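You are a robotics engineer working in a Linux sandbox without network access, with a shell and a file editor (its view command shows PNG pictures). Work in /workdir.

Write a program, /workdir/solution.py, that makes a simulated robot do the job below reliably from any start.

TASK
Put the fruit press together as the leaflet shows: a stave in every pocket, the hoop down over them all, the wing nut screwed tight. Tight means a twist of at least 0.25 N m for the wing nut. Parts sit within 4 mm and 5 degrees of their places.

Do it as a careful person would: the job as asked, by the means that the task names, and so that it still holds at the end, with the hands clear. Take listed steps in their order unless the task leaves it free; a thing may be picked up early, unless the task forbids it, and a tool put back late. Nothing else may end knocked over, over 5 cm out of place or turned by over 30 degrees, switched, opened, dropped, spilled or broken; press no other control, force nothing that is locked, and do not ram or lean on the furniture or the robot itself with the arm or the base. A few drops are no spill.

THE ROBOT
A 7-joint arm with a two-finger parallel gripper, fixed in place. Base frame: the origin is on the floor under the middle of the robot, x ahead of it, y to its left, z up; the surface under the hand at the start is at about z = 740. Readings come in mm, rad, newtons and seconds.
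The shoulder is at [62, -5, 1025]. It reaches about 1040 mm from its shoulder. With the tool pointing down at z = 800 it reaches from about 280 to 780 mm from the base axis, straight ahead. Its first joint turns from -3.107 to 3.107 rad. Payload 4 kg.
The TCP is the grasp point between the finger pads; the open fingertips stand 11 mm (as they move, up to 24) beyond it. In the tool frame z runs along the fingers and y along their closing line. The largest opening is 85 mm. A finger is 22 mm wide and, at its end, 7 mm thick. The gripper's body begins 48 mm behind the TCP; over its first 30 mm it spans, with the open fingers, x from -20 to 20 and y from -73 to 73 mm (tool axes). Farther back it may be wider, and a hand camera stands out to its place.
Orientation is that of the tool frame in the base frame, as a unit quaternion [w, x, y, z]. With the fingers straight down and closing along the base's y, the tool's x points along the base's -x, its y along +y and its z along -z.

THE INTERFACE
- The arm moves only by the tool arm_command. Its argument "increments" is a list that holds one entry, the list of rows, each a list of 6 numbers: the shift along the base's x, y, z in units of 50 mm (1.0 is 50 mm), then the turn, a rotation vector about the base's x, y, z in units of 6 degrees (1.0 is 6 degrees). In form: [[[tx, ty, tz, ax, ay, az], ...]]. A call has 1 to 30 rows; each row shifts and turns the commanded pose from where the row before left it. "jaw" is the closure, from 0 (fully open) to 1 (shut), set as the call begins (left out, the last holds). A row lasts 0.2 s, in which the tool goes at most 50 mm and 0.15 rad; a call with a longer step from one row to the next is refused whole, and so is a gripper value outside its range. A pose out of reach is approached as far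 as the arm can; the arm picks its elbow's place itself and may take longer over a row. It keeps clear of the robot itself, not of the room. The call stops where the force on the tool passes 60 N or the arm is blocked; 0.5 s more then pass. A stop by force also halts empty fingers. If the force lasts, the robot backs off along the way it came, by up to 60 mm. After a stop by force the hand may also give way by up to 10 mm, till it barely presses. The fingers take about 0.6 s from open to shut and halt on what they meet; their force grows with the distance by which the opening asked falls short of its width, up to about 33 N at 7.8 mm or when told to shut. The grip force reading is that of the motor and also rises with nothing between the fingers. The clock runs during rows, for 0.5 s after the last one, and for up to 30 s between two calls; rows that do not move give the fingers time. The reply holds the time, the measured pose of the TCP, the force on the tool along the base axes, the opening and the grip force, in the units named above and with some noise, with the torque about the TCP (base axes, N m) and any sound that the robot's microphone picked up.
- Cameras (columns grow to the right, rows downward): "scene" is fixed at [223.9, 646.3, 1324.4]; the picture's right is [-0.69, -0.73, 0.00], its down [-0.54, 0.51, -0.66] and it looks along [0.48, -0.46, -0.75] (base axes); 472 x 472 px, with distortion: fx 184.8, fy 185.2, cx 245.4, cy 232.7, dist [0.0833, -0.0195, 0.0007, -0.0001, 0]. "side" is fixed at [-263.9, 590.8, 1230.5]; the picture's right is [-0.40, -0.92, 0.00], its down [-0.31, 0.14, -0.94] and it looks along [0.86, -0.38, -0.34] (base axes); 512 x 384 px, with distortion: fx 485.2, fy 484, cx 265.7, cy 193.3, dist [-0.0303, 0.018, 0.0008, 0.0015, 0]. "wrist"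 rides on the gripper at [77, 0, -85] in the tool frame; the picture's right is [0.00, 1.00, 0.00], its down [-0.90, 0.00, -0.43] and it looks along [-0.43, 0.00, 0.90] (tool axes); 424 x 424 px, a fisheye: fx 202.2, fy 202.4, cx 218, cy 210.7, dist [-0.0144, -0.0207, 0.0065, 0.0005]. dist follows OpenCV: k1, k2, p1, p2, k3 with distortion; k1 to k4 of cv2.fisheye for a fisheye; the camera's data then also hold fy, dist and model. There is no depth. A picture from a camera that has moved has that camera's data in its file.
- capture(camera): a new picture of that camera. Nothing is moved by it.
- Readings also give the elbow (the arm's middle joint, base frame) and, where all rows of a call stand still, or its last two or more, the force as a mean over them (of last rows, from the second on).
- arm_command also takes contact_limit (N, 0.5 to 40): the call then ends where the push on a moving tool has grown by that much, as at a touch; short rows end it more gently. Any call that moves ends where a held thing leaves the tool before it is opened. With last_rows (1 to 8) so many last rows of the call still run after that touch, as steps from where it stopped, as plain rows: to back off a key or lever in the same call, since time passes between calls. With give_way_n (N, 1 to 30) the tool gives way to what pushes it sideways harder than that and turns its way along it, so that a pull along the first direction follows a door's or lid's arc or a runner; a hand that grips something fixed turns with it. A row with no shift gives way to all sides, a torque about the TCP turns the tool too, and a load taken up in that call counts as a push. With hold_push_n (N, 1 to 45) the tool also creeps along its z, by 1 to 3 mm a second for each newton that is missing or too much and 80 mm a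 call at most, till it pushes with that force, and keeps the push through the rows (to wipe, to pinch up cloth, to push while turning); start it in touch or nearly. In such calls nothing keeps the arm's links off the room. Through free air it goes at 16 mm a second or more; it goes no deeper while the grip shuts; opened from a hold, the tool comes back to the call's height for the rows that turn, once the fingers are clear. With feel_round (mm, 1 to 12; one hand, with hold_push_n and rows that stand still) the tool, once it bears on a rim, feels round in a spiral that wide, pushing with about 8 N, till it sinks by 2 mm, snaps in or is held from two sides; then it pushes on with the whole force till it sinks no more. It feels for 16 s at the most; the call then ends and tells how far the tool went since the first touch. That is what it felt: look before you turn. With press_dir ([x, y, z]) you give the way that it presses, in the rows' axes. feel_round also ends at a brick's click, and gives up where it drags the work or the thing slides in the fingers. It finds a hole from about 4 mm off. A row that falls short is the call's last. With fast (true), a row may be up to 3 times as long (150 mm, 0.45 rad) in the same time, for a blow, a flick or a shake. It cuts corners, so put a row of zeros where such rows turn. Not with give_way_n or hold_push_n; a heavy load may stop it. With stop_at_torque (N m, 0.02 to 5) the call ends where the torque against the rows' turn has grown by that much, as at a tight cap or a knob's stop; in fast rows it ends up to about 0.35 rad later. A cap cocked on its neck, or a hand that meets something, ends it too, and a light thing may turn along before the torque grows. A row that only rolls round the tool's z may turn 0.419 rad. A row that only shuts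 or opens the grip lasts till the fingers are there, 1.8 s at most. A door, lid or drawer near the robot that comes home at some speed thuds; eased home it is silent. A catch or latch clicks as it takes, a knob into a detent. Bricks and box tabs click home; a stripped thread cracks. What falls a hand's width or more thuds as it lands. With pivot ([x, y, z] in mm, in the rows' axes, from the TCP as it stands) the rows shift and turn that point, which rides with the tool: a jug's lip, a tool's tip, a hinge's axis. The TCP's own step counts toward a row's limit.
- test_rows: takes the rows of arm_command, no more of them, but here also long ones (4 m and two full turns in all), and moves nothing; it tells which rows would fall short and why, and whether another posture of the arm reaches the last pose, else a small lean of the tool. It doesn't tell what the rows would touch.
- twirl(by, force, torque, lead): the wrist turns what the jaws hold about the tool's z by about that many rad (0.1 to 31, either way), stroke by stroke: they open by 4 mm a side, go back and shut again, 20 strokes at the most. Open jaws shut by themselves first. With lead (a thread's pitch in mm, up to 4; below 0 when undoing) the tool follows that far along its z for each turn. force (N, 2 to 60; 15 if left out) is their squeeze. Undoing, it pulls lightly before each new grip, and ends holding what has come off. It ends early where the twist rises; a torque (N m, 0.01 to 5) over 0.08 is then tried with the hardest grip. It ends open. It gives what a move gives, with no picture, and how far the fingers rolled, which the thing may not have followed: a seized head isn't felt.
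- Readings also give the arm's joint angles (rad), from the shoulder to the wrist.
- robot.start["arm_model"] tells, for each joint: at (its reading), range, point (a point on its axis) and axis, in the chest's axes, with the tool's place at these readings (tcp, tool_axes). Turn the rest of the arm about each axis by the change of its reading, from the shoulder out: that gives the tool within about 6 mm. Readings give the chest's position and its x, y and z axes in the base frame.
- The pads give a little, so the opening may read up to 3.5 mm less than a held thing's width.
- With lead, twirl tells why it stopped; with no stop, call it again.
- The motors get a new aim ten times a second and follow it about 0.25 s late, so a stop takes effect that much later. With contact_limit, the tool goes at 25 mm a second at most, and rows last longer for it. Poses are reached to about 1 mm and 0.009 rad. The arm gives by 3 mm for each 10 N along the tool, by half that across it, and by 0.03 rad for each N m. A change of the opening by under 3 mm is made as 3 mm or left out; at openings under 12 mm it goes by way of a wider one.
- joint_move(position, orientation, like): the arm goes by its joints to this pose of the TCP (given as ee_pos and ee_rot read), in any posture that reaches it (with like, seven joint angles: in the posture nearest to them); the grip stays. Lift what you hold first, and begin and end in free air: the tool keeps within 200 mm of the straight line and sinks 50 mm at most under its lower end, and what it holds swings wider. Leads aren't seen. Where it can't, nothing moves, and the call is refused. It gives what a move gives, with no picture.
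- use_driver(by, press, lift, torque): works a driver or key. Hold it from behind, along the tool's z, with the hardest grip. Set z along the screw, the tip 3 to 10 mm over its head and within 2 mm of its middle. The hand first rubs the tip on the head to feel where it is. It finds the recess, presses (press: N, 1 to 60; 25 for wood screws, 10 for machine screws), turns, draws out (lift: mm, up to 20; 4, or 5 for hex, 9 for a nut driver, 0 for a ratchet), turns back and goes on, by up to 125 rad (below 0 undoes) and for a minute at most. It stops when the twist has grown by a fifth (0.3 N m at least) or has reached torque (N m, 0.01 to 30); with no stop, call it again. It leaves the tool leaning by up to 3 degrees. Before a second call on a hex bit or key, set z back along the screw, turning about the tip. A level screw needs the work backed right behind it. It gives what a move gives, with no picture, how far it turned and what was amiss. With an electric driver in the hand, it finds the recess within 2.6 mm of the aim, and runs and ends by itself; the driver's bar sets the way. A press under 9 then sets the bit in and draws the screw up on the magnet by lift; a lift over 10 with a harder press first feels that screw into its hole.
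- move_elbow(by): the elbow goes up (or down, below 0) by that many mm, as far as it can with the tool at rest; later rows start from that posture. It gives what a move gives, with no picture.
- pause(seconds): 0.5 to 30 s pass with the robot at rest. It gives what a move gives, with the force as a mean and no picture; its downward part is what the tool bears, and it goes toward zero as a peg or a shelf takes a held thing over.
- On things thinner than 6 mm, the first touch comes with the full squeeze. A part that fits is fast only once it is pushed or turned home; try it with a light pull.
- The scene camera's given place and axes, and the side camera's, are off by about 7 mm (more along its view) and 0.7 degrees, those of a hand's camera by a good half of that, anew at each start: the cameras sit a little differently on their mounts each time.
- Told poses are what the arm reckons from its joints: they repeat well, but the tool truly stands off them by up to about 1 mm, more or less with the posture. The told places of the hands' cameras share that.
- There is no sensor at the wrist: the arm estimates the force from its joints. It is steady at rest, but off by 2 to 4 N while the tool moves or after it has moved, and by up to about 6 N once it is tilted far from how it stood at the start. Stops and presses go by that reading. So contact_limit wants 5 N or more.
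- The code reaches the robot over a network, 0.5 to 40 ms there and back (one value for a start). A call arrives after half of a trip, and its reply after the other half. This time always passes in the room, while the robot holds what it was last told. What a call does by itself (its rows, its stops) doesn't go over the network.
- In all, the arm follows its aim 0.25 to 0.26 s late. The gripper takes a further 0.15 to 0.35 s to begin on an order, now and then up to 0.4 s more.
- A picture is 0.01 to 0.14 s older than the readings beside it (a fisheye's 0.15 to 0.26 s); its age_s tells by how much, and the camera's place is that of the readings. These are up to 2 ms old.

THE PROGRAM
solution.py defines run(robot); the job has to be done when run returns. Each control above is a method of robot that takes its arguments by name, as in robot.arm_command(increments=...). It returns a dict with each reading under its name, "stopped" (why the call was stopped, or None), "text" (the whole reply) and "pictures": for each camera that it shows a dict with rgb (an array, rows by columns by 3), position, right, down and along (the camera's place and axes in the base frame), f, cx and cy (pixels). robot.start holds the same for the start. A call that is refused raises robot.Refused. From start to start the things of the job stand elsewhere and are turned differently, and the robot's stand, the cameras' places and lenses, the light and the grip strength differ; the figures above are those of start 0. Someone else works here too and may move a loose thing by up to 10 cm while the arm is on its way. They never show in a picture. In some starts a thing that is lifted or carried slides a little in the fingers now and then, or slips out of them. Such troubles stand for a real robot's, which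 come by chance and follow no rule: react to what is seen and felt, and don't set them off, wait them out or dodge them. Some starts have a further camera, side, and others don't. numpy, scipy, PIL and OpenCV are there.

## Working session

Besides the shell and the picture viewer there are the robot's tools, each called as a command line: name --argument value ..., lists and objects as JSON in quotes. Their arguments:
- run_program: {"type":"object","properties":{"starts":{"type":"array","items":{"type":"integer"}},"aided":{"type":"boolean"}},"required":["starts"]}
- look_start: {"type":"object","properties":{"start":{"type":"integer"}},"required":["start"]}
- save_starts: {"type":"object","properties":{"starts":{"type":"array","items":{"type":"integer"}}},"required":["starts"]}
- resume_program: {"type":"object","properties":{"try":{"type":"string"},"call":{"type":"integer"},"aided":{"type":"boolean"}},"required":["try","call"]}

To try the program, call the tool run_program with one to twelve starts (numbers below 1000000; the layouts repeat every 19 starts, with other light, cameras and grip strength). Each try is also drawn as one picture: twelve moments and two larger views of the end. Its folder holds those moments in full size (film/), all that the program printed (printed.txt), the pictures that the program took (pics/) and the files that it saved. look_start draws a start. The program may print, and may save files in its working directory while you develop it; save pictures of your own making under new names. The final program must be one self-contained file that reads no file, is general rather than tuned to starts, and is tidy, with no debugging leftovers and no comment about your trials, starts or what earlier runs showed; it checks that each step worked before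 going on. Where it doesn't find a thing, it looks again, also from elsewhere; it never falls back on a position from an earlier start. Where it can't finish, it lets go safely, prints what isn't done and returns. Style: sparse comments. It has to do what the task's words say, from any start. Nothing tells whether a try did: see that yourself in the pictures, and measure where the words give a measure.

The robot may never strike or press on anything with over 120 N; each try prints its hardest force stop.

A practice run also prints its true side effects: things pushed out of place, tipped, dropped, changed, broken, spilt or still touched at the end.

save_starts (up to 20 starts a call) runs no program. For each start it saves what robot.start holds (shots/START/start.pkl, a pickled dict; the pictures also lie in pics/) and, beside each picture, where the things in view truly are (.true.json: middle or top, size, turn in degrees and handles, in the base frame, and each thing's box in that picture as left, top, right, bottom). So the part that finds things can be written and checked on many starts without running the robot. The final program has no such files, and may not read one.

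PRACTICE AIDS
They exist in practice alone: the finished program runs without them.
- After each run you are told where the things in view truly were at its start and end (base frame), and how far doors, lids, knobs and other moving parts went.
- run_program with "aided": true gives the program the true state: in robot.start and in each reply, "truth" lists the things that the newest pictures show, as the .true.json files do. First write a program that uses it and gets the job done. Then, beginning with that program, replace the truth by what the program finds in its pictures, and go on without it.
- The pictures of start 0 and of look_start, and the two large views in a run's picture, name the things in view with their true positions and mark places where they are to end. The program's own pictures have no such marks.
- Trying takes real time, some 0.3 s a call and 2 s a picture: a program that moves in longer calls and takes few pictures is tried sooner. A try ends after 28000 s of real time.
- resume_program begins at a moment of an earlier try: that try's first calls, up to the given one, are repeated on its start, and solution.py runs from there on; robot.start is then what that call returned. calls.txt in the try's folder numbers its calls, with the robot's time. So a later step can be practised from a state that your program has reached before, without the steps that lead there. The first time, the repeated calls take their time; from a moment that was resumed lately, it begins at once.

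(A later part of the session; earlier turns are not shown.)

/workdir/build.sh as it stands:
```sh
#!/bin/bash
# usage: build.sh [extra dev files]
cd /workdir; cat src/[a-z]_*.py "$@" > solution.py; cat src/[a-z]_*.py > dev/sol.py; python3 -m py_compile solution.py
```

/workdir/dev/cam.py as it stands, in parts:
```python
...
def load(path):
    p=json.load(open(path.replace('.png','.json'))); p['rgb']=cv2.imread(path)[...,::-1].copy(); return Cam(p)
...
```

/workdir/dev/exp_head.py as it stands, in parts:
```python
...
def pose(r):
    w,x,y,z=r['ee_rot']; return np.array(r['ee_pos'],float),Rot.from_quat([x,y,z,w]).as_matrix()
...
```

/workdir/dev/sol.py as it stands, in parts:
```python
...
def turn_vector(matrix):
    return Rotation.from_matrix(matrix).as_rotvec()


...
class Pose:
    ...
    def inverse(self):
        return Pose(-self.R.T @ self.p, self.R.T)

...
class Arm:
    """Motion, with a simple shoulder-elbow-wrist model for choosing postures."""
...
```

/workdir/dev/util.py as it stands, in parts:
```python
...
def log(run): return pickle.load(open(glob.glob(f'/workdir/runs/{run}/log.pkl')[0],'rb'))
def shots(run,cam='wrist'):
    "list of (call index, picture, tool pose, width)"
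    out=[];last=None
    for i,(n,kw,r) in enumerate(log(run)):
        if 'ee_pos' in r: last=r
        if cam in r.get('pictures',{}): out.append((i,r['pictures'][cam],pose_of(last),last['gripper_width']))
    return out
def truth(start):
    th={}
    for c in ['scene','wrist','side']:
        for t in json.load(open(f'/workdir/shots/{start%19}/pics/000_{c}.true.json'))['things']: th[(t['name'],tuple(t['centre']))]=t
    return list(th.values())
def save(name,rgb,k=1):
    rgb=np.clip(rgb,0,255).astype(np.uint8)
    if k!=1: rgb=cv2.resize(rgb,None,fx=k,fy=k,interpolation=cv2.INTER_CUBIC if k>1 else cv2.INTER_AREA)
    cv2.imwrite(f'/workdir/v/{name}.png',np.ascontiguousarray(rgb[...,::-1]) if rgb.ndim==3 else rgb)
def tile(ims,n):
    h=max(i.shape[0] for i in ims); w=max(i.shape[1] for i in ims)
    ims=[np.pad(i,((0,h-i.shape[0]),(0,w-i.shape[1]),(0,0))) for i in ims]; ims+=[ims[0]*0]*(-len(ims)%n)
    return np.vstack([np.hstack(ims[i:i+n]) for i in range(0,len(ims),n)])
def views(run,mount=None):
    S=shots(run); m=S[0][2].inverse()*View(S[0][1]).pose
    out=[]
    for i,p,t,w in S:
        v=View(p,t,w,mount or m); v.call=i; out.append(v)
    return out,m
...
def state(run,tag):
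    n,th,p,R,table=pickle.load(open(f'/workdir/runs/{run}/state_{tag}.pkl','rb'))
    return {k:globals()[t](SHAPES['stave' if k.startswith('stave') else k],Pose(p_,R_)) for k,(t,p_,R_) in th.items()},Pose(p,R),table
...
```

```bash
cd /workdir && cat src/h_job.py dev/common.py dev/e6.py dev/record.py dev/util.py
```

```text
@dataclass
class Grip:
    """A way to hold a part: the opening, the spots that the fingertips reach down to, the leans in degrees."""
    width: float
    spots: list
    leans: tuple
    inset: float = 2.
    heading: float = 0.

    def tools(self):
        """(penalty, tool pose in the part's frame), the most wanted first."""
        return [(.3 * rank, pinch(np.array(spot, float), self.heading, radians(lean), self.width, self.inset))
                for rank, lean in enumerate(self.leans) for spot in self.spots]


ANY_LEAN = (0, -15, -30, 20, -42, 35, 45)
GRIPS = {
    "strainer": Grip(24, [(0, 0, 4.5)], (39, 44)),
    "press plate": Grip(47.6, [(0, 0, 17)], (33, 39, 45)),
    "stave": Grip(10, [(0, 0, 89)], (0, -12, -22, 12), 9, pi / 2),
    "hoop": Grip(18.2, [(0, 60.6, 2.5), (0, -60.6, 2.5)], (-20, -30, -40, -50, 0, 25), 4),
    "spacer": Grip(41.6, [(0, 0, 30)], ANY_LEAN, 5),
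    "washer": Grip(31.4, [(0, 0, 1.5)], ANY_LEAN),
    "wing nut": Grip(30, [(0, 0, 3)], (0,)),
}
# Grips that only serve to bring a part out of a tight spot.
SPARE_GRIPS = {
    "strainer": [Grip(24, [(0, 0, 4.5)], ANY_LEAN)],
    "press plate": [Grip(47.6, [(0, 0, 18)], ANY_LEAN, 4)],
    "wing nut": [Grip(30, [(0, 0, 5)], ANY_LEAN, 5), Grip(12, [(-31, 0, 13), (31, 0, 13)], ANY_LEAN, 6)],
}
# Height over the platform of each part's foot: seated, and where it first meets its counterpart.
SEATS = {"strainer": (0, 134), "press plate": (16, 134), "stave": (-22, 0), "hoop": (69, 83),
         "spacer": (50, 134), "washer": (106, 134), "wing nut": (116, 134)}
ALL_ROUND = np.arange(0, 2 * pi, pi / 15)
HOPS = [np.zeros(3)] + [r * level(a) for r, n in ((2.2, 6), (4.4, 10)) for a in np.arange(n) * 2 * pi / n]


def kind(name):
    return "stave" if name.startswith("stave") else name


def yaws(name):
    return (0, pi) if kind(name) in ("stave", "wing nut") else ALL_ROUND


def spun(pose, yaw):
    return pose * upright([0, 0, 0], yaw)


class Job(Cell):
    def seat(self, name, pocket=0):
        base, height = self.things["base"].pose, SEATS[kind(name)][0]
        if kind(name) != "stave":
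            return base.shifted(height * UP)
        return spun(base, (pocket + .5) * pi / 5) * upright([POCKET_R, 0, height])

    def plan_setting(self, name, seat, tool):
        """The best way down to the seat with a grip: (cost, tool poses)."""
        low, mouth = SEATS[kind(name)]
        turns = yaws(name) if kind(name) != "wing nut" else ALL_ROUND
        ends = [spun(seat, yaw) * tool for yaw in turns]
        return self.choose([(0, [end.shifted((mouth - low + 14) * UP), end]) for end in ends],
                           GRIPS[kind(name)].width + 6, skip=[name], room=-4)

    def way_out(self, name):
        """The sideways shift that frees a part from under the tray."""
        body, base = self.things[name], self.things["base"]
        skin, outward = body.skin(5), bearing(body.pose.p - base.pose.p)
        for far, side in itertools.product(range(0, 70, 5), (0, .5, -.5, 1, -1, 1.4, -1.4)):
            shift = far * level(outward + side)
            if min(base.distance(skin + shift + z * UP).min() for z in range(2, 60, 8)) < 4:
                continue
            if all(other.distance(skin + share * shift).min() > min(3, other.distance(skin).min() - .5)
                   for other in self.others(name, "base") for share in (.5, 1)):
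                return shift
        return 10 * level(outward)

    def plan_taking(self, name, grips, seat=None):
        """(tool poses from the hover to the lift, opening) for the best grip, or None."""
        body, best = self.things[name], (np.inf, None)
        out = self.way_out(name) if kind(name) != "stave" else np.zeros(3)
        way = [50 * UP, 0 * UP, 2 * UP, 2 * UP + out, 50 * UP + out]
        for grip in grips:
            for penalty, tool in grip.tools():
                if penalty >= best[0]:
                    break
                ends = [spun(body.pose, yaw) * tool for yaw in yaws(name)]
                cost, poses = self.choose([(penalty, [end.shifted(by) for by in way]) for end in ends],
                                          grip.width + 12, skip=[name])
                if seat and cost < best[0]:
                    cost += self.plan_setting(name, seat, tool)[0]
                if cost < best[0]:
                    best = (cost, (poses, grip.width))
        return best[1]

    def take(self, name, poses, width):
        arm, body = self.arm, self.things[name]
        arm.jaws(width + 12)
        self.travel(poses)
        view = self.look()
        seen, match = fit(body, [view], (4, 4, 0, 0, 0, 5 * (name == "wing nut")), blockers=self.others(name))
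        say(name, 'seen', seen.pose.p - body.pose.p, round(match, 2), 'lean', np.degrees(np.arccos(-poses[1].R[2, 2])).round())
        if self.moved(name):
            raise Trouble("moved")
        _, end, *out = [seen.pose * body.pose.inverse() * pose for pose in poses]
        self.move([end.shifted(35 * UP)], rest=0)
        if not arm.go(end, step=5, rest=1, contact_limit=9):
            raise Trouble("the fingers met something")
        arm.jaws(0)
        if abs(arm.width - width) > 3:
            raise Trouble(f"the {name} is not in the fingers")
        self.load = seen.at(arm.pose.inverse() * seen.pose)
        self.held = name
        del self.things[name]
        self.move(out[:2], step=8, rest=0)
        self.move(out[2:], rest=0)

    def free_spot(self, name, seat):
        base = self.things["base"].pose
        spots = [base([r * cos(a), r * sin(a), TABLE - PLATFORM]) for r in (190, 240, 290)
                 for a in radians(np.arange(-110, 111, 10)) if r * cos(a) < 195]
        room = [min(70 + 50 * (name != "wing nut"), *(body.distance(spot[None] + 15 * UP)[0] for body in self.others(name)))
                - .1 * abs(norm(spot[:2]) - 560) for spot in spots]
        return spots[np.argmax(room)]

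    def bring_out(self, name, seat):
        arm = self.arm
        plan = self.plan_taking(name, SPARE_GRIPS.get(kind(name), []))
        if not plan:
            raise Trouble(f"no way to take the {name}")
        spot = self.free_spot(name, seat)
        say(name, 'bring out to', spot)
        self.take(name, *plan)
        ends = [upright(spot, yaw) * self.load.pose.inverse() for yaw in ALL_ROUND]
        poses = self.choose([(0, [end.shifted(30 * UP), end]) for end in ends], arm.width + 12)[1]
        self.travel(poses)
        self.move([poses[1].shifted(10 * UP)], rest=0)
        arm.go(poses[1].shifted(-5 * UP), step=2, rest=0, contact_limit=7)
        self.let_go(name, poses[1] * self.load.pose, 50)

    def let_go(self, name, pose, lift):
        self.things[name], self.load = self.load.at(pose), None
        self.arm.jaws(self.arm.width + 8)
        self.move([self.raised(self.arm.aim, self.arm.aim.p[2] + lift)], rest=0)

    def check_load(self, name):
        view = self.look()
        held = self.load.at(self.arm.pose * self.load.pose)
        freedom = (1, 2, 0, 2, 1, 0) if kind(name) == "stave" else (2, 2, 2, 3, 3, 0)
        seen, match = fit(held, [view], freedom, (3, 2, 1.5), self.others("base"))
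        d = held.pose.inverse() * seen.pose
        say(name, 'in hand', d.p, turn_vector(d.R) * 100, round(match, 2), self.true_slide(name, held), self.arm.width)
        self.load = seen.at(self.arm.pose.inverse() * seen.pose)

    def foot(self):
        return self.arm.pose(self.load.pose.p)

    def enter(self, name, seat, poses=None):
        arm, (low, mouth) = self.arm, SEATS[kind(name)]
        poses = poses or self.plan_setting(name, seat, self.load.pose.inverse())[1]
        if poses is None:
            raise Trouble(f"no way to set the {name}")
        self.travel(poses)
        seat = upright(seat.p, (poses[0] * self.load.pose).yaw)
        self.check_load(name)
        gate = seat.shifted((mouth - low) * UP)
        for hop in HOPS:
            self.move([gate.shifted(hop + 4 * UP) * self.load.pose.inverse()], rest=1)
            miss = gate.p + hop - self.foot()
            if norm(miss[:2]) > .7:
                self.move([arm.aim.shifted(at_height(miss, 0))], rest=0)
            ok = arm.go(arm.aim.shifted(-(15 if name == "wing nut" else 11) * UP), step=1.2, rest=0, contact_limit=6)
            if not ok:
                say(name, 'hop', hop, 'at', self.foot() - gate.p, ok, arm.force)
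            if ok or self.foot()[2] < gate.p[2] - 5:
                return seat
            self.move([arm.aim.shifted(4 * UP)], rest=0)
        raise Trouble(f"the {name} does not go on")

    def settle(self, name, seat):
        arm = self.arm
        left = self.foot()[2] - seat.p[2]
        if left > 12:
            arm.go(arm.aim.shifted((8 - left) * UP), step=5, rest=0, contact_limit=10)
            left = self.foot()[2] - seat.p[2]
        ok = arm.go(arm.aim.shifted(-(left + 5) * UP), step=1.5, rest=0, contact_limit=7)
        say(name, 'seated', self.foot() - seat.p, ok, arm.force)
        self.let_go(name, seat, ROD_TOP + 45 - arm.aim.p[2])

    def fetch(self, name, seat):
        for attempt in range(4):
            try:
                plan = self.plan_taking(name, [GRIPS[kind(name)]], seat)
                if plan:
                    return self.take(name, *plan)
                self.bring_out(name, seat)
            except Trouble as trouble:
                say('TROUBLE', trouble)
                if str(trouble) != "moved":
                    raise
        raise Trouble(f"could not take the {name}")

    def mount_part(self, name, pocket=0):
        seat = self.seat(name, pocket)
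        self.fetch(name, seat)
        self.settle(name, self.enter(name, seat))

    def screw_nut(self):
        name, arm = "wing nut", self.arm
        seat = self.seat(name)
        self.fetch(name, seat)
        heading = bearing(seat.p - arm.shoulder) + 1.5 * pi

        def tool(heading, height):
            return Pose(seat.p + height * UP - hand_axes(heading) @ hub, hand_axes(heading))

        hub = self.load.pose.p
        self.enter(name, seat, [tool(heading, 32), tool(heading, 0)])
        hub = at_height([0, 0], self.load.pose.p[2])
        for stroke in range(22):
            left = self.foot()[2] - seat.p[2]
            count = 24 if left > 3.5 else 72
            for part in range(count // 24):
                arm.command([np.r_[0, 0, 0, 0, 0, -pi / count]] * 24, hold_push_n=4, stop_at_torque=.45)
                arm.aim = arm.pose
                if arm.stopped or arm.reply["moment"][2] > .45:
                    break
            else:
                left, now = self.foot()[2] - seat.p[2], bearing(-arm.pose.R[:, 0])
                say('stroke', round(left, 1), arm.reply["moment"])
                arm.jaws(44)
                self.move([tool(now, left + 30), tool(now + pi / 2, left + 30), tool(now + pi, left + 30)], spin=.14, rest=0)
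                arm.go(tool(now + pi, left), step=8, rest=0, contact_limit=8)
                arm.jaws(0)
                continue
            for nudge in range(8):
                say('tight?', self.foot()[2] - seat.p[2], arm.reply["moment"], arm.stopped)
                if arm.reply["moment"][2] > .6:
                    break
                arm.command([np.r_[0, 0, 0, 0, 0, -.015]] * 2 + [np.zeros(6)] * 2)
            break
        self.let_go(name, upright(seat.p, (arm.pose * self.load.pose).yaw), 60)


NAMES={'strainer disc':'strainer','press plate':'press plate','oak stave':'stave','top hoop':'hoop','spacer block':'spacer','thrust washer':'washer','wing nut':'wing nut','stave holder':'holder'}
def true_things(tr):
    out={};k=0
    if isinstance(tr,dict): tr=tr['things']
    for t in tr:
        if t['name'] not in NAMES: continue
        n=NAMES[t['name']]; b=Body(SHAPES[n],upright([*t['centre'][:2],t['foot_top_z'][0]],radians(t['yaw']+(90 if n in('stave','holder') else 0))))
        if n=='stave': n=f'stave {k}'; k+=1
        out[n]=b
    if 'holder' not in out and k==10:
        st=[out[f'stave {i}'] for i in range(10)]; out['holder']=Body(SHAPES['holder'],upright(at_height(np.mean([s.pose.p for s in st],0),740),st[0].pose.yaw))
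    return out
def aided_survey(c):
    arm=c.arm; robot=c.robot
    near,s=spot_base([View(p) for p in robot.start['pictures'].values()])
    c.things['base']=Pockets(SHAPES['base'],upright(at_height(near,PLATFORM)))
    az=bearing(near-arm.shoulder); u,v=level(az),level(az+pi/2); V=[]
    for a,b,z,h,l in [(-100,0,1230,180,-30),(-130,280,1200,205,-30),(-60,-280,1200,155,-35),(-60,-90,1100,90,0),(-150,-70,1050,25,10),(-130,80,1000,-35,35),(-60,90,1100,-90,0)]:
        R=hand_axes(az+radians(h),radians(l)); pose=arm.within_reach(Pose(at_height(near+a*u+b*v,z)-R@c.mount.p,R))
        c.travel([pose]); V.append(c.look())
    base,c.mount=calibrate(V,c.mount,near); c.things['base']=base; c.table=base.pose.p[2]-52
    c.things['leaflet']=spot_leaflet(V[:3],base); say('base',base.pose.p,np.degrees(base.pose.yaw),'leaflet',(base.pose.inverse()*c.things['leaflet'].pose).p)
    c.things.update(true_things(robot.start['truth']))
    return V
def st(c,tag=''):
    a=c.arm; say(tag,'p',a.pose.p,'aim-p',a.aim.p-a.pose.p,'rot',turn_vector(a.aim.R@a.pose.R.T)*100,'F',a.force,'M',a.reply['moment'],'w',a.width,a.reply['gripper_force'],'t',a.reply['time'])
def tell(c,*names):
    tr=c.robot.log[-1][2].get('truth',[])
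    if isinstance(tr,dict): tr=tr['things']
    for t in tr:
        if NAMES.get(t['name']) in names: say('   truth',t['name'],t['centre'],t['foot_top_z'],'yaw',t['yaw'],'tilt',t['tilt'])
def dump(c,tag):
    _pickle.dump((_N[0],{k:(type(b).__name__,b.pose.p,b.pose.R) for k,b in c.things.items()},c.mount.p,c.mount.R,c.table),open(f'state_{tag}.pkl','wb'))
def restore(robot,run,tag):
    n,th,p,R,table=_pickle.load(open(f'/workdir/runs/{run}/state_{tag}.pkl','rb'))
    s0=_pickle.load(open(f'/workdir/shots/0/start.pkl','rb'))
    robot.start.setdefault('arm_model',s0['arm_model']); pics=robot.start.get('pictures') or {}; pics.setdefault('wrist',s0['pictures']['wrist']); robot.start['pictures']=pics
    c=Cell(robot); c.mount=Pose(p,R); c.table=table
    for k,(t,p,R) in th.items(): c.things[k]=globals()[t](SHAPES['stave' if k.startswith('stave') else k],Pose(p,R))
    return c
def _truth(c):
    for n,kw,r in reversed(c.robot.log):
        if n=='capture' and 'truth' in r:
            tr=r['truth']; return tr['things'] if isinstance(tr,dict) else tr
    return []
def true_slide(c,name,held):
    mid=held.pose([0,0,held.skin(30)[:,2].ptp()/2 if 0 else {'stave':52.5,'strainer':8,'press plate':17,'hoop':8.5,'spacer':28,'washer':5,'wing nut':13}[kind(name)]])
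    T=[t for t in _truth(c) if NAMES.get(t['name'])==kind(name)]
    if not T: return 'unlisted'
    t=min(T,key=lambda t:norm(t['centre']-mid)); return 'TRUE',(np.array(t['centre'])-mid).round(1).tolist(),t['tilt']
def moved(c,name):
    T=[t for t in _truth(c) if NAMES.get(t['name'])==kind(name)]
    if not T: return False
    b=c.things[name]; t=min(T,key=lambda t:norm((t['centre']-b.pose.p)[:2])); d=(t['centre']-b.pose.p)[:2]
    if norm(d)<5: return False
    say('MOVED',name,d,t['yaw'])
    nb=list(true_things([t]).values())[0]; c.things[name]=nb.at(nb.pose.shifted((c.table-740)*UP)); return True
Job.true_slide=true_slide; Job.moved=moved
def staves(c):
    base=c.things['base'].pose
    order=sorted(range(10),key=lambda k:-norm((c.seat('stave',k).p-c.arm.shoulder)[:2]))
    left=[f'stave {i}' for i in range(10)]
    for k in order:
        name=min(left,key=lambda n:norm(c.things[n].pose.p-base.p)); left.remove(name)
        c.mount_part(name,k)
def run(robot):
    c=Job(robot); aided_survey(c)
    for n,kw,r in robot.log:
        if 'truth' in r:
            for k,b in true_things(r['truth']).items():
                if kind(k)!='stave': c.things.setdefault(k,b)
    for n,b in c.things.items():
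        if n not in('base','leaflet'): c.things[n]=b.at(b.pose.shifted((c.table-740)*UP))
    say({n:(c.things['base'].pose.inverse()(b.pose.p)[:2].round().tolist()) for n,b in c.things.items() if kind(n)!='stave'})
    dump(c,'survey')
    try:
        c.mount_part('strainer'); c.mount_part('press plate'); dump(c,'plate')
        staves(c); dump(c,'staves')
        for n in ('hoop','spacer','washer'): c.mount_part(n)
        dump(c,'washer'); c.screw_nut(); c.look(); say('DONE'); print('DONE')
    except Trouble as t:
        say('FAILED',t,c.arm.reply['text']); print('FAILED',t)
        robot.pause(seconds=1.5); c.look(); robot.capture(camera='scene'); say(robot.log[-1][2].get('truth'))


# ---- development only
import pickle as _pickle, time as _time, sys as _sys
np.set_printoptions(suppress=True,precision=2,linewidth=200)
_LOG=open('notes.txt','w',buffering=1); _N=[0]
def say(*a): print(f'[{_N[0]}]',*a,file=_LOG)
class _Rec:
    def __init__(s, robot):
        s._r = robot; s.start = robot.start; s.Refused = robot.Refused; s.log = [('start', {}, robot.start)]
    def __getattr__(s, name):
        f = getattr(s._r, name)
        def call(**kw):
            _N[0] += 1
            try: r = f(**kw)
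            except s.Refused as e:
                say('REFUSED',name,e); s.log.append((name,kw,{'refused':str(e)})); raise
            s.log.append((name, kw, r))
            if r.get('stopped'): say('stopped:',r['stopped'])
            snd=[l for l in r['text'].split('\n') if l.lower().startswith(('sound','heard','micro'))]
            if snd: say(snd)
            return r
        return call
_run = run
def run(robot):
    rec = _Rec(robot); t = _time.time(); c = _time.process_time()
    try:
        _run(rec)
    except Exception:
        import traceback; say(traceback.format_exc()); print('EXCEPTION',traceback.format_exc()[-300:])
    finally:
        _pickle.dump(rec.log, open('log.pkl', 'wb')); print('calls %d real %.0f s cpu %.0f s' % (_N[0],_time.time() - t, _time.process_time() - c))
from sol import *
import pickle,json,glob
np.set_printoptions(suppress=True,precision=2,linewidth=170)
def pose_of(r):
    w,x,y,z=r['ee_rot']; return Pose(np.array(r['ee_pos'],float),Rotation.from_quat([x,y,z,w]).as_matrix())
def log(run): return pickle.load(open(glob.glob(f'/workdir/runs/{run}/log.pkl')[0],'rb'))
def shots(run,cam='wrist'):
    "list of (call index, picture, tool pose, width)"
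    out=[];last=None
    for i,(n,kw,r) in enumerate(log(run)):
        if 'ee_pos' in r: last=r
        if cam in r.get('pictures',{}): out.append((i,r['pictures'][cam],pose_of(last),last['gripper_width']))
    return out
def truth(start):
    th={}
    for c in ['scene','wrist','side']:
        for t in json.load(open(f'/workdir/shots/{start%19}/pics/000_{c}.true.json'))['things']: th[(t['name'],tuple(t['centre']))]=t
    return list(th.values())
def save(name,rgb,k=1):
    rgb=np.clip(rgb,0,255).astype(np.uint8)
    if k!=1: rgb=cv2.resize(rgb,None,fx=k,fy=k,interpolation=cv2.INTER_CUBIC if k>1 else cv2.INTER_AREA)
    cv2.imwrite(f'/workdir/v/{name}.png',np.ascontiguousarray(rgb[...,::-1]) if rgb.ndim==3 else rgb)
def tile(ims,n):
    h=max(i.shape[0] for i in ims); w=max(i.shape[1] for i in ims)
    ims=[np.pad(i,((0,h-i.shape[0]),(0,w-i.shape[1]),(0,0))) for i in ims]; ims+=[ims[0]*0]*(-len(ims)%n)
    return np.vstack([np.hstack(ims[i:i+n]) for i in range(0,len(ims),n)])
def views(run,mount=None):
    S=shots(run); m=S[0][2].inverse()*View(S[0][1]).pose
    out=[]
    for i,p,t,w in S:
        v=View(p,t,w,mount or m); v.call=i; out.append(v)
    return out,m
def overlay(v,bodies,k=3,centre=None,half=None,blockers=(),hidden=False):
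    im=cv2.resize(np.clip(v.rgb,0,255).astype(np.uint8),None,fx=k,fy=k,interpolation=cv2.INTER_CUBIC)
    cols=[(0,255,0),(0,128,255),(255,0,255),(255,255,0),(0,255,255)]
    for j,b in enumerate(bodies):
        P=b.pose(b.edges(v.pose.p)[0])
        if not hidden: P=P[v.shows(P,blockers)]
        for u in (v.project(P)+.5)*k-.5: cv2.circle(im,tuple(np.round(u*16).astype(int)),16,cols[j%5],-1,cv2.LINE_AA,4)
    if centre is not None:
        c=np.round((v.project(np.array(centre,float))+.5)*k).astype(int); h=half*k; c=np.clip(c,0,im.shape[0]); im=np.pad(im,((h,h),(h,h),(0,0)))[c[1]:c[1]+2*h,c[0]:c[0]+2*h]
    return im
NAMES={'strainer disc':'strainer','press plate':'press plate','oak stave':'stave','top hoop':'hoop','spacer block':'spacer','thrust washer':'washer','wing nut':'wing nut','stave holder':'holder'}
def true_body(t):
    n=NAMES[t['name']]; return n,Body(SHAPES[n],upright([*t['centre'][:2],t['foot_top_z'][0]],radians(t['yaw']+(90 if n in('stave','holder') else 0))))
def state(run,tag):
    n,th,p,R,table=pickle.load(open(f'/workdir/runs/{run}/state_{tag}.pkl','rb'))
    return {k:globals()[t](SHAPES['stave' if k.startswith('stave') else k],Pose(p_,R_)) for k,(t,p_,R_) in th.items()},Pose(p,R),table
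def wviews(run,mount):
    out={}
    for i,p,t,w in shots(run): out[i]=View(p,t,w,mount)
    return out
```

```bash
cd /workdir && nproc && free -g && ls runs && ls shots/0 shots/0/pics && cat shots/0/pics/000_scene.true.json | head -c 2500; python3 -c "import cv2,scipy,numpy;print(cv2.__version__,scipy.__version__,numpy.__version__)"; python3 -V
```

```text
2
               total        used        free      shared  buff/cache   available
Mem:               3           0           3           0           0           3
Swap:              0           0           0
002_start0
003_start2
004_start0
004_start10
004_start14
004_start5
004_start8
004_start9
005_start0
006_start0
007_start0
008_start0
009_start0
010_start0
011_start0
012_start1
012_start2
012_start3
012_start4
012_start6
012_start7
shots/0:
pics
start.pkl

shots/0/pics:
000_scene.json
000_scene.png
000_scene.true.json
000_side.json
000_side.png
000_side.true.json
000_wrist.json
000_wrist.png
000_wrist.true.json
{"time_s": 0.0, "things": [{"name": "oak stave", "centre": [274.0, 397.0, 800.0], "size": [27.0, 10.0, 105.0], "yaw": -37.0, "tilt": 0, "foot_top_z": [748.0, 853.0], "box": [290, 288, 303, 310]}, {"name": "oak stave", "centre": [309.0, 370.0, 800.0], "size": [27.0, 10.0, 105.0], "yaw": -37.0, "tilt": 0, "foot_top_z": [748.0, 853.0], "box": [286, 273, 297, 295]}, {"name": "oak stave", "centre": [344.0, 344.0, 800.0], "size": [27.0, 10.0, 105.0], "yaw": -37.0, "tilt": 0, "foot_top_z": [748.0, 853.0], "box": [282, 259, 292, 281]}, {"name": "oak stave", "centre": [379.0, 318.0, 800.0], "size": [27.0, 10.0, 105.0], "yaw": -37.0, "tilt": 0, "foot_top_z": [748.0, 853.0], "box": [279, 248, 288, 269]}, {"name": "oak stave", "centre": [415.0, 291.0, 800.0], "size": [27.0, 10.0, 105.0], "yaw": -37.0, "tilt": 0,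 "foot_top_z": [748.0, 853.0], "box": [276, 237, 284, 258]}, {"name": "oak stave", "centre": [309.0, 445.0, 800.0], "size": [27.0, 10.0, 105.0], "yaw": -37.0, "tilt": 0, "foot_top_z": [748.0, 853.0], "box": [270, 290, 280, 313]}, {"name": "oak stave", "centre": [345.0, 418.0, 800.0], "size": [27.0, 10.0, 105.0], "yaw": -37.0, "tilt": 0, "foot_top_z": [748.0, 853.0], "box": [267, 275, 276, 297]}, {"name": "oak stave", "centre": [380.0, 392.0, 800.0], "size": [27.0, 10.0, 105.0], "yaw": -37.0, "tilt": 0, "foot_top_z": [748.0, 853.0], "box": [264, 262, 272, 284]}, {"name": "oak stave", "centre": [415.0, 366.0, 800.0], "size": [27.0, 10.0, 105.0], "yaw": -37.0, "tilt": 0, "foot_top_z": [748.0, 853.0], "box": [262, 250, 269, 271]}, {"name": "oak stave", "centre": [450.0, 339.0, 800.0], "size": [27.0, 10.0, 105.0], "yaw": -37.0, "tilt": 0, "foot_top_z": [748.0, 853.0], "box": [260, 239, 266, 260]}, {"name": "strainer disc", "centre": [464.0, 144.0, 748.0], "size": [100.0, 100.0, 16.0], "yaw": 41.0, "tilt": 0, "foot_top_z": [740.0, 756.0], "box": [279, 223, 303, 241]}, {"name": "press plate", "centre": [756.0, 0.0, 757.0], "size": [100.0, 100.0, 34.0], "yaw": -144.0, "tilt": 0, "foot_top_z": [740.0, 774.0], "box": [253, 181, 273, 195]}, {"name": "spacer block", "centre": [887.0, 217.0, 768.0], "size": [42.0, 42.0, 56.0], "yaw": -61.0, "tilt": 0, "foot_top_z": [740.0, 796.0], "box": [209, 183, 220, 198]}, {"name": "thrust washer", "centre": [575.0, 11.0, 745.0], "size": [32.0, 32.0, 10.0], "yaw": 153.0, "tilt": 0, "foot_top_z": [740.0, 750.0], "box": [286, 202, 293, 208]}, {"name": "top hoop", "centre": [979.0, 59.0, 748.0], "size": [140.0, 140.0, 17.0], "yaw": -15.0, 4.12.0 1.16.1 2.3.5
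Python 3.13.15
```

View /workdir/start0/pics/000_scene.png

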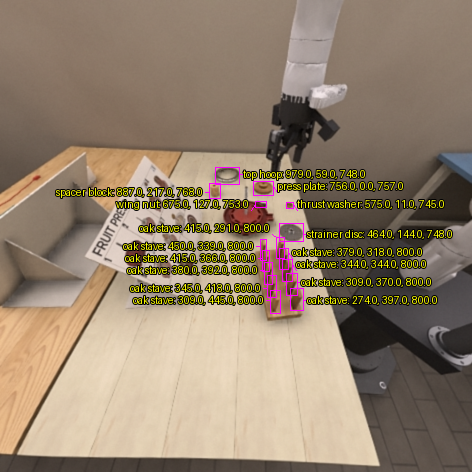

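```bash
cd /workdir && ./build.sh && cd dev && cat > /tmp/a.py <<'E'
from util import *
ims=[]
for r in ['012_start1','012_start2','012_start3','012_start4']:
    S=shots(r)
    ims+=[S[i][1]['rgb'] for i in (1,2,3,4)]
save('t',tile(ims,4))
E
PYTHONPATH=. python3 /tmp/a.py; cat lay.py; python3 lay.py 2>/dev/null | head -60
```

```text
import sys,pickle; sys.path.insert(0,'/workdir/dev')
from cam import *
np.set_printoptions(suppress=True,precision=1,linewidth=200)
def grid(c,xs,ys,z):
    X,Y=np.meshgrid(xs,ys); P=np.stack([X,Y,np.full_like(X,z)],-1); uv=c.proj(P).astype(np.float32)
    q=(P-c.p)@c.M.T; cosang=q[...,2]/np.linalg.norm(q,axis=-1)
    h,w=c.rgb.shape[:2]; ok=(uv[...,0]>0)&(uv[...,1]>0)&(uv[...,0]<w-1)&(uv[...,1]<h-1)&(cosang>(.5 if c.fish else .55))
    return cv2.remap(c.rgb,uv[...,0],uv[...,1],cv2.INTER_LINEAR),ok
xs=np.arange(0,1300,4.);ys=np.arange(-900,1000,4.)
tiles=[];out={}
for i in range(19):
    s=pickle.load(open(f'shots/{i}/start.pkl','rb')); tot=0; each=[]
    for n,p in s['pictures'].items():
        c=Cam(p); im,ok=grid(c,xs,ys,785); f=im.astype(np.float32)+8
        red=((f[...,0]/f[...,1]>1.45)&(f[...,2]/f[...,1]>.8)&ok).astype(np.float32)
        yy,xx=np.mgrid[-35:36,-35:36]*4; r=np.hypot(xx,yy); k=(r<92)/(r<92).sum()-.5*((r>112)&(r<140))/((r>112)&(r<140)).sum()
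        sc=cv2.filter2D(red,-1,k); j=np.unravel_index(sc.argmax(),sc.shape); each.append((n,int(xs[j[1]]),int(ys[j[0]]),round(float(sc.max()),2))); tot=tot+sc
    j=np.unravel_index(tot.argmax(),tot.shape); B=np.array([xs[j[1]],ys[j[0]]]); out[i]=B
    print(i,B,'r %d az %d'%(np.hypot(*B),np.degrees(np.arctan2(B[1],B[0]))),each)
    im,ok=grid(Cam(s['pictures']['scene']),xs,ys,740); im[~ok]=0
    px=lambda p:(int(p[0]/4),int((p[1]+900)/4))
    cv2.circle(im,px(B),25,(0,255,0),1); cv2.circle(im,px((0,0)),195,(0,255,255),1); cv2.circle(im,px((0,0)),8,(0,255,255),-1)
    im=im[::-1].copy(); cv2.putText(im,str(i),(5,25),0,.9,(0,255,0),2); tiles.append(im)
pickle.dump(out,open('dev/bases.pkl','wb'))
tiles+=[tiles[0]*0]*2
save('v/t.png',np.vstack([np.hstack(tiles[r*7:r*7+7]) for r in range(3)]),.8)Traceback (most recent call last):
  File "/tmp/a.py", line 1, in <module>
    from util import *
  File "/workdir/dev/util.py", line 1, in <module>
    from sol import *
  File "/workdir/dev/sol.py", line 6, in <module>
    import cv2
ModuleNotFoundError: No module named 'cv2'
```

View /workdir/v/t.png

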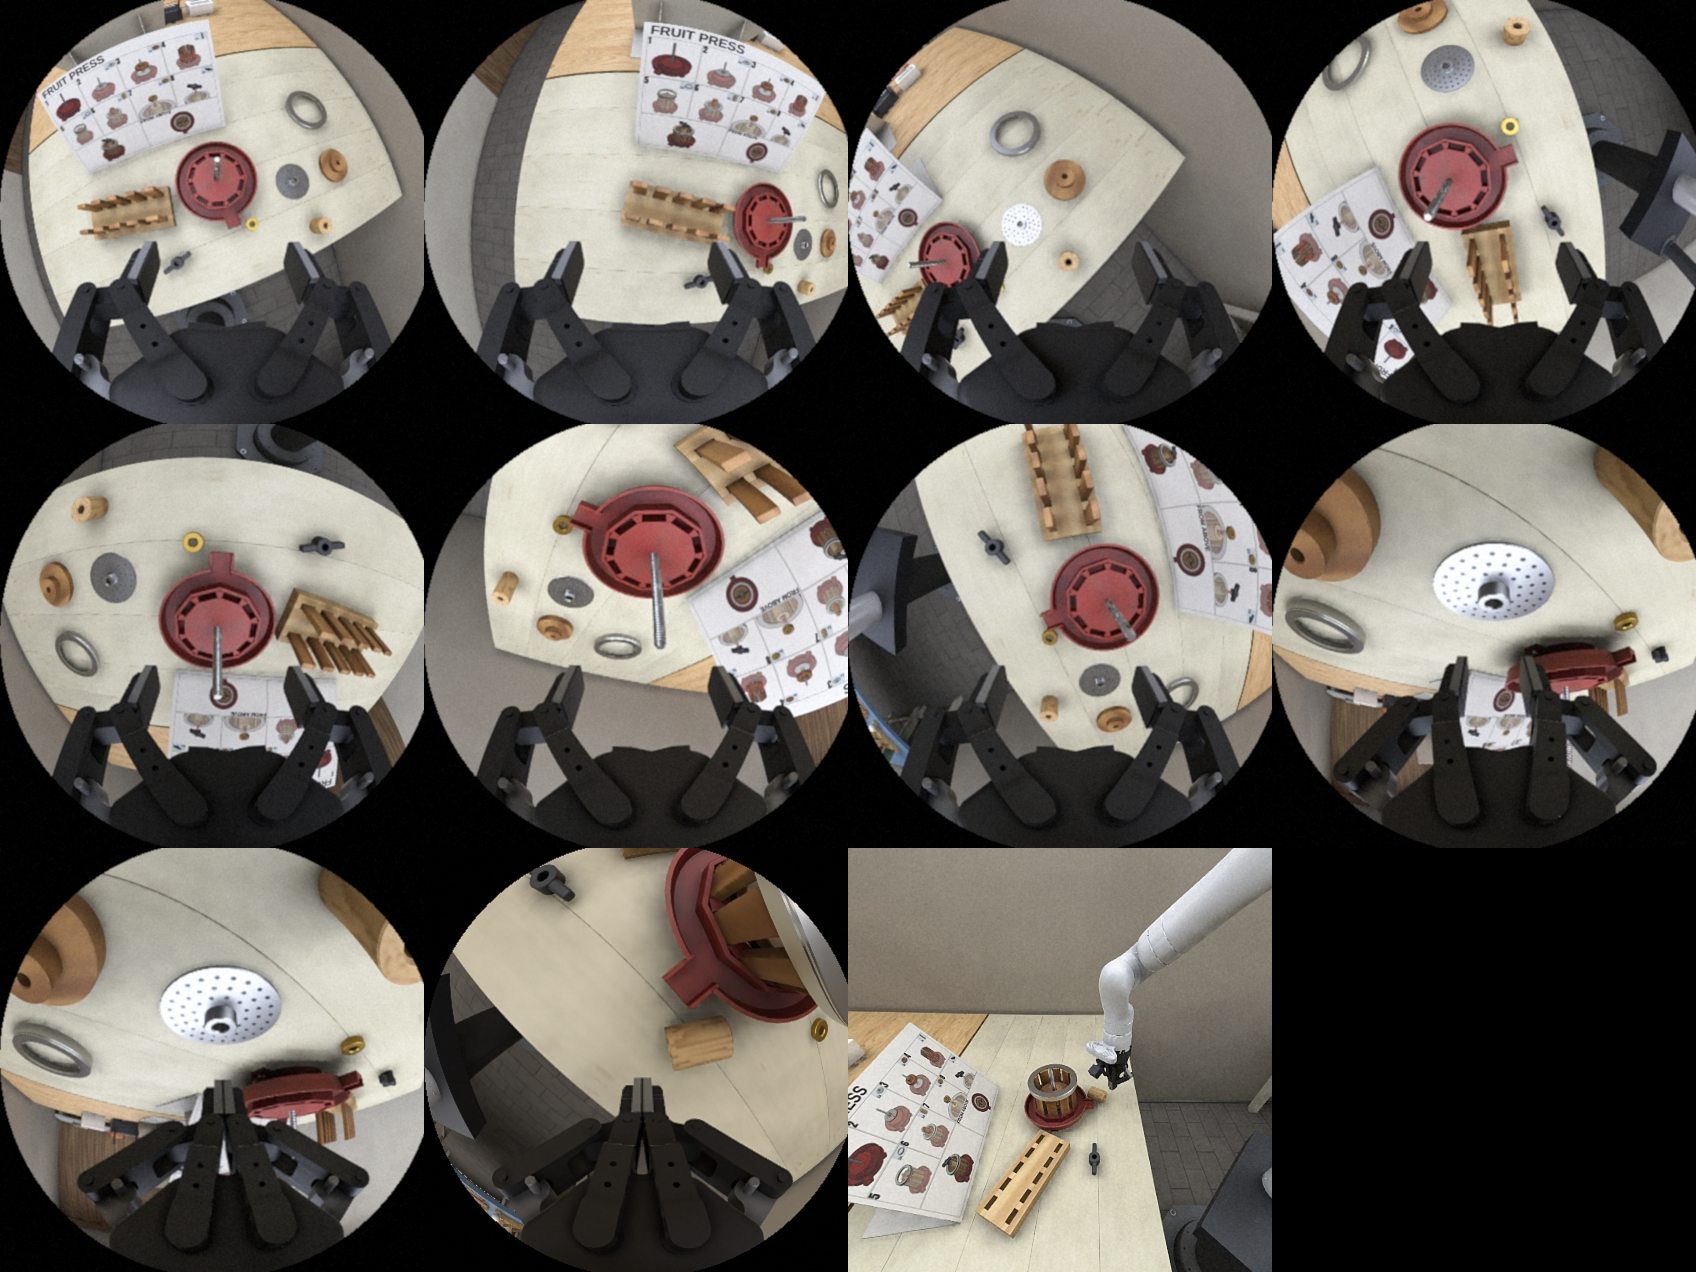

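```bash
cd /workdir && echo $PYTHONPATH; cat > p.sh <<'E'
#!/bin/bash
# run a python snippet from stdin with dev on the path
cd /workdir; PYTHONPATH=$PYTHONPATH:/workdir/dev python3 - "$@"
E
chmod +x p.sh; ./p.sh <<'E'
from util import *
ims=[]
for s in range(19):
    st=pickle.load(open(f'shots/{s}/start.pkl','rb'))
    ims.append(cv2.resize(st['pictures']['scene']['rgb'],(330,330),interpolation=cv2.INTER_AREA))
save('t',tile(ims,5))
E
```

```text
(no output)
```

View /workdir/v/t.png

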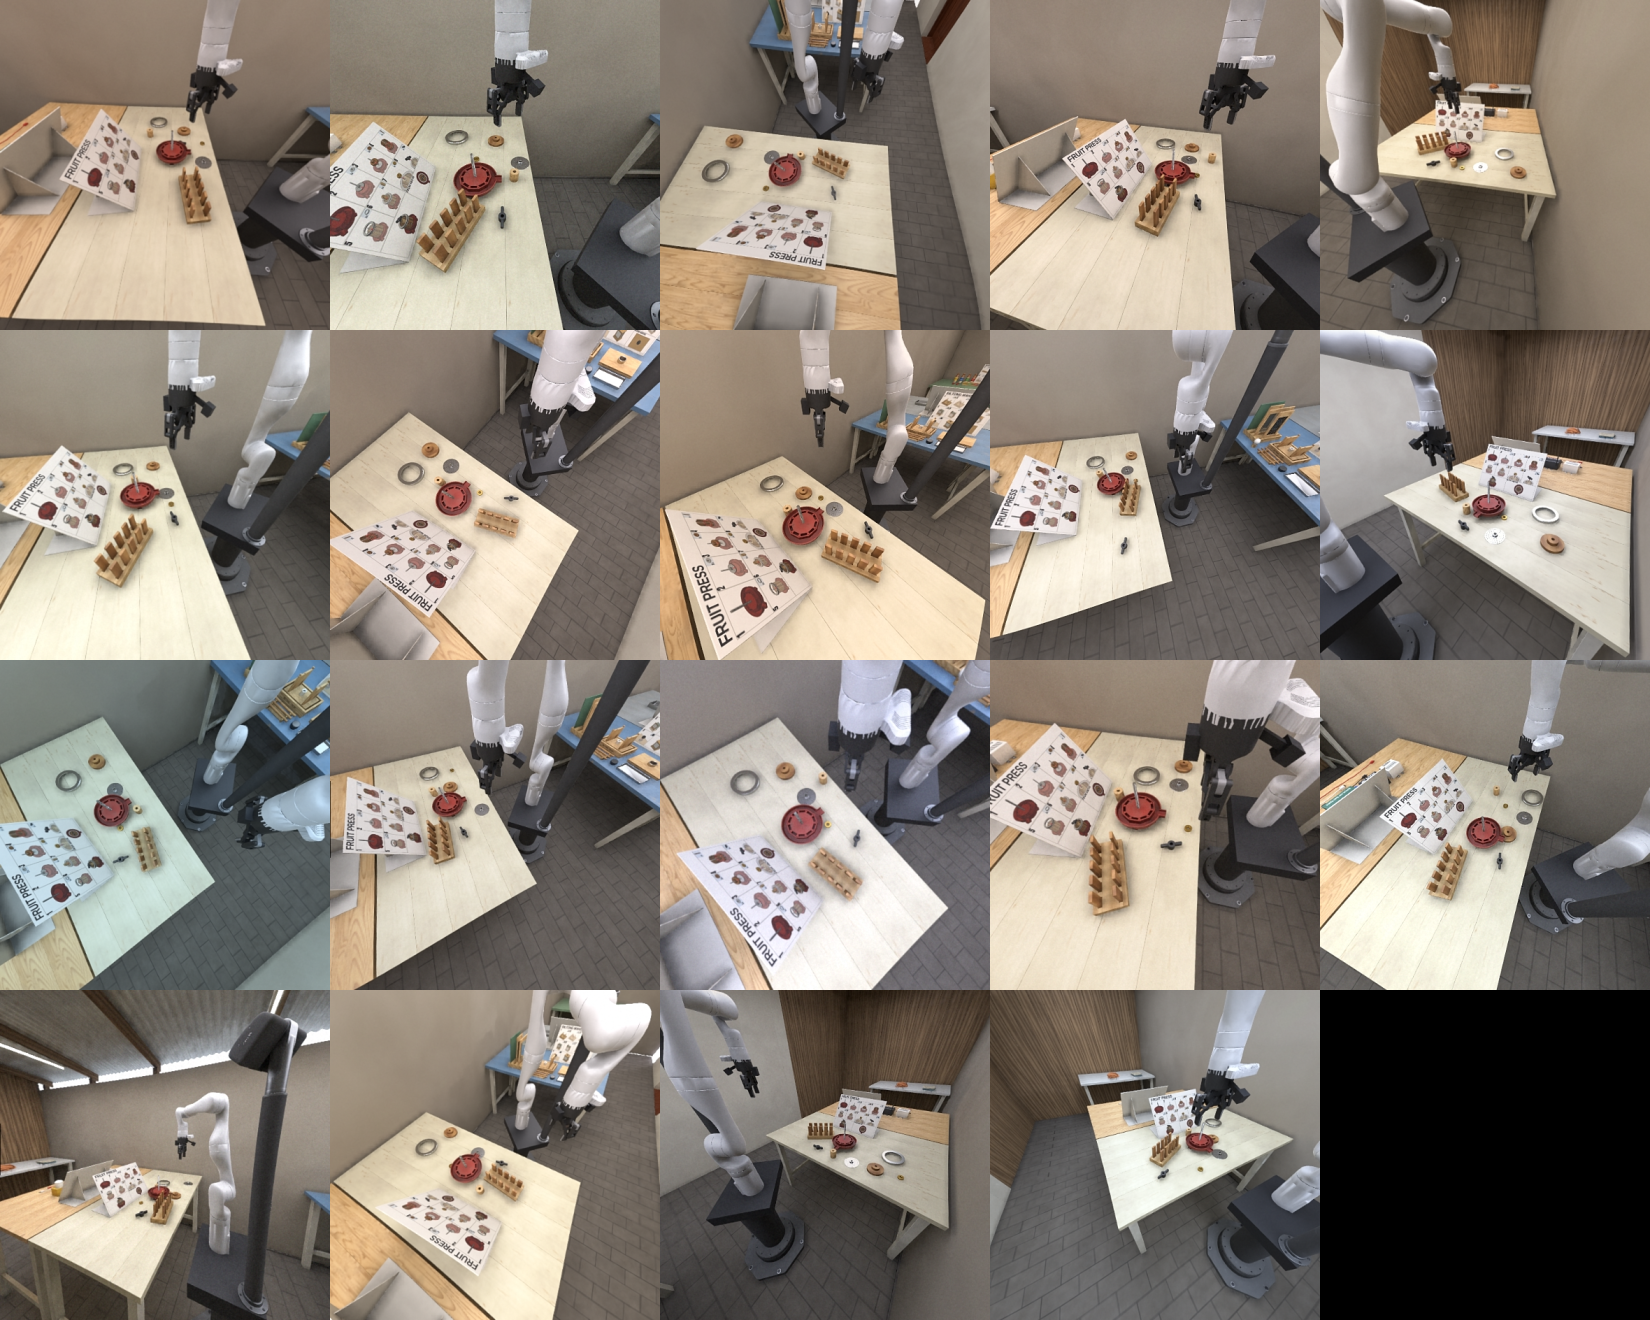

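```bash
cd /workdir && cp -r src bak/src_ctx2 && ./p.sh <<'E'
from util import *
B=pickle.load(open('dev/bases.pkl','rb'))
class R: pass
for s in range(19):
    r=R(); r.start=pickle.load(open(f'shots/{s}/start.pkl','rb')); a=Arm(r)
    print(s,a.shoulder,round(a.upper),round(a.fore),round(a.hand),'base',B[s],round(norm(B[s]-a.shoulder[:2])),'start',a.pose.p,a.joints,{t['foot_top_z'][0] for t in truth(s)})
for run in ['012_start1','012_start2','012_start3','012_start4','012_start6']:
    th,m,table=state(run,'survey'); V,m0=views(run); d=m0.inverse()*m
    print(run,table,d.p,turn_vector(d.R)*100,(th['base'].pose.inverse()*th['leaflet'].pose).p)
print(log('012_start7')[-8:][0][1]); print(open('runs/012_start7/notes.txt').read()[:1500])
E
```

```text
0 [  59.9    0.1 1024.9] 421 314 310 base [636. 236.] 623 start [ 478.2  248.7 1075.1] [ 0.31  0.45 -0.38  1.21  0.16  1.51  2.48] {748.0, 740.0}
1 [  60.1    0.  1024.7] 421 314 310 base [620. 248.] 612 start [ 519.4  160.4 1094.4] [-0.06  0.51 -0.71  1.15  0.33  1.59  2.56] {748.0, 740.0}
2 [  59.7    0.  1024.8] 421 314 310 base [484. 312.] 527 start [  25.7  375.2 1109.3] [ 1.64  0.15 -0.03  1.49  0.    1.5   1.48] {748.0, 740.0}
3 [  59.9    0.1 1024.8] 421 314 310 base [628. 236.] 615 start [ 374.3  268.3 1140.2] [ 0.67  0.24 -0.04  1.28  0.01  1.62  2.43] {748.0, 740.0}
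4 [  60.     0.1 1024.9] 421 314 310 base [488. 304.] 525 start [ 491.2  238.1 1084.5] [ 0.27  0.47 -0.41  1.16  0.18  1.54  2.5 ] {748.0, 740.0}
5 [  60.     0.  1024.7] 421 314 310 base [524. 268.] 536 start [ 289.   240.  1123.6] [ 0.79  0.04 -0.02  1.57 -0.    1.53  2.34] {748.0, 740.0}
6 [  59.9    0.  1024.8] 421 314 310 base [624. 304.] 641 start [ 267.9  264.  1131.8] [ 0.89  0.05 -0.01  1.53  0.    1.56  2.24] {748.0, 740.0}
7 [  60.1    0.1 1024.7] 421 314 310 base [528. 348.] 583 start [ 433.2  154.8 1101.7] [-0.24  0.33 -0.9   1.41  0.26  1.52  2.5 ] {748.0, 740.0}
8 [  60.    -0.1 1024.8] 421 314 310 base [616.  24.] 557 start [ 238.5  291.  1138.6] [1.02 0.07 0.   1.5  0.   1.58 2.12] {748.0, 740.0}
9 [  60.     0.1 1024.8] 421 315 310 base [ 664. -176.] 629 start [ 432.6 -128.5 1082.8] [-0.03  0.2   0.39  1.53 -0.08  1.43 -2.72] {748.0, 740.0}
10 [  60.     0.1 1024.7] 421 314 310 base [600. 348.] 642 start [   7.1  376.4 1071.2] [ 1.68  0.17 -0.04  1.59  0.01  1.38  1.43] {748.0, 740.0}
11 [  59.9   -0.1 1024.8] 421 314 310 base [560. 240.] 555 start [ 193.7  322.7 1153.3] [ 1.17  0.09 -0.01  1.43  0.    1.63  1.97] {748.0, 740.0}
12 [  59.9   -0.1 1024.8] 421 314 310 base [560. 304.] 585 start [ 382.5  255.5 1135.7] [ 0.63  0.24 -0.05  1.3   0.01  1.61  2.46] {748.0, 740.0}
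13 [  59.9    0.  1024.8] 421 314 310 base [572.  68.] 517 start [ 350.7  257.5 1083.9] [ 0.58  0.19 -0.17  1.52  0.03  1.43  2.39] {748.0, 740.0}
14 [  60.2    0.1 1024.7] 421 314 310 base [424. 380.] 526 start [ 415.3  196.1 1107.5] [ 0.19  0.25 -0.41  1.4   0.1   1.52  2.54] {748.0, 740.0}
15 [  60.    -0.1 1024.8] 421 314 310 base [ 568. -332.] 607 start [ 340.7 -274.3 1120.3] [-0.74  0.19  0.05  1.41 -0.01  1.54 -2.35] {748.0, 740.0}
16 [  59.9   -0.1 1024.9] 421 314 310 base [524. 276.] 540 start [  72.1  369.3 1081. ] [ 1.52  0.14 -0.02  1.59  0.    1.41  1.61] {748.0, 740.0}
17 [  59.9    0.  1024.9] 421 314 310 base [624. 308.] 643 start [ 104.8  361.2 1127.4] [ 1.44  0.12 -0.01  1.47  0.    1.55  1.7 ] {748.0, 740.0}
18 [  60.1    0.1 1024.8] 421 314 310 base [552.  92.] 500 start [ 345.2  303.6 1110.4] [ 0.82  0.24  0.01  1.37 -0.    1.53  2.33] {748.0, 740.0}
012_start1 739.4146184822098 [ 0.62  1.79 -7.01] [ 0.07 -0.47 -0.2 ] [-184.98  -94.82  -52.  ]
012_start2 739.2322765126708 [1.8  3.95 4.69] [-0.28  0.49 -0.05] [-180.  -96.  -52.]
012_start3 742.9376502714523 [ -1.81   4.05 -13.18] [ 0.47  0.89 -0.77] [-150. -120.  -52.]
012_start4 739.52691664381 [-1.51  1.31 -4.37] [-0.59  0.02 -0.15] [-180.  -72.  -52.]
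012_start6 740.3845188889794 [3.44 4.4  4.37] [ 0.81  0.19 -0.55] [-161.24  -55.31  -52.  ]
{'position': [430.6407174749445, 277.87864339695255, 1120.0], 'orientation': [-0.08175793090881334, 0.9164669047840011, 0.30512475207339745, 0.24556656702672353], 'like': [2.1094834656176604, 0.1939214219848287, 1.6952189659931662, 1.7563711812298608, -0.3595574488657109, 0.9104989068728334, 0.3297404246269915]}
[1] REFUSED joint_move it found no way there; nothing moved
[2] REFUSED joint_move it found no way there; nothing moved
[3] REFUSED joint_move it found no way there; nothing moved
[4] REFUSED joint_move it found no way there; nothing moved
[5] REFUSED joint_move it found no way there; nothing moved
[6] REFUSED joint_move it found no way there; nothing moved
[7] REFUSED joint_move it found no way there; nothing moved
[8] REFUSED joint_move it found no way there; nothing moved
[10] REFUSED joint_move it found no way there; nothing moved
[12] REFUSED joint_move it found no way there; nothing moved
[14] REFUSED joint_move it found no way there; nothing moved
[16] REFUSED joint_move it found no way there; nothing moved
[17] Traceback (most recent call last):
  File "solution.py", line 1061, in run
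    _run(rec)
    ~~~~^^^^^
  File "solution.py", line 1017, in run
    c=Job(robot); aided_survey(c)
                  ~~~~~~~~~~~~^^^
  File "solution.py", line 970, in aided_survey
    c.travel([pose]); V.append(c.look())
    ~~~~~~~~^^^^^^^^
  File "solution.py", line 680, in travel
    self.move([start], rest=0)
    ~~~~~~~~~^^^^^^^^^^^^^^^^^
  File "solution.py", line 664, in move
    raise Trouble(f"the arm stopped: {self.arm.stopped or 'it fell short'}")
<run_path>.Trouble: the arm stopped: it fell short
```

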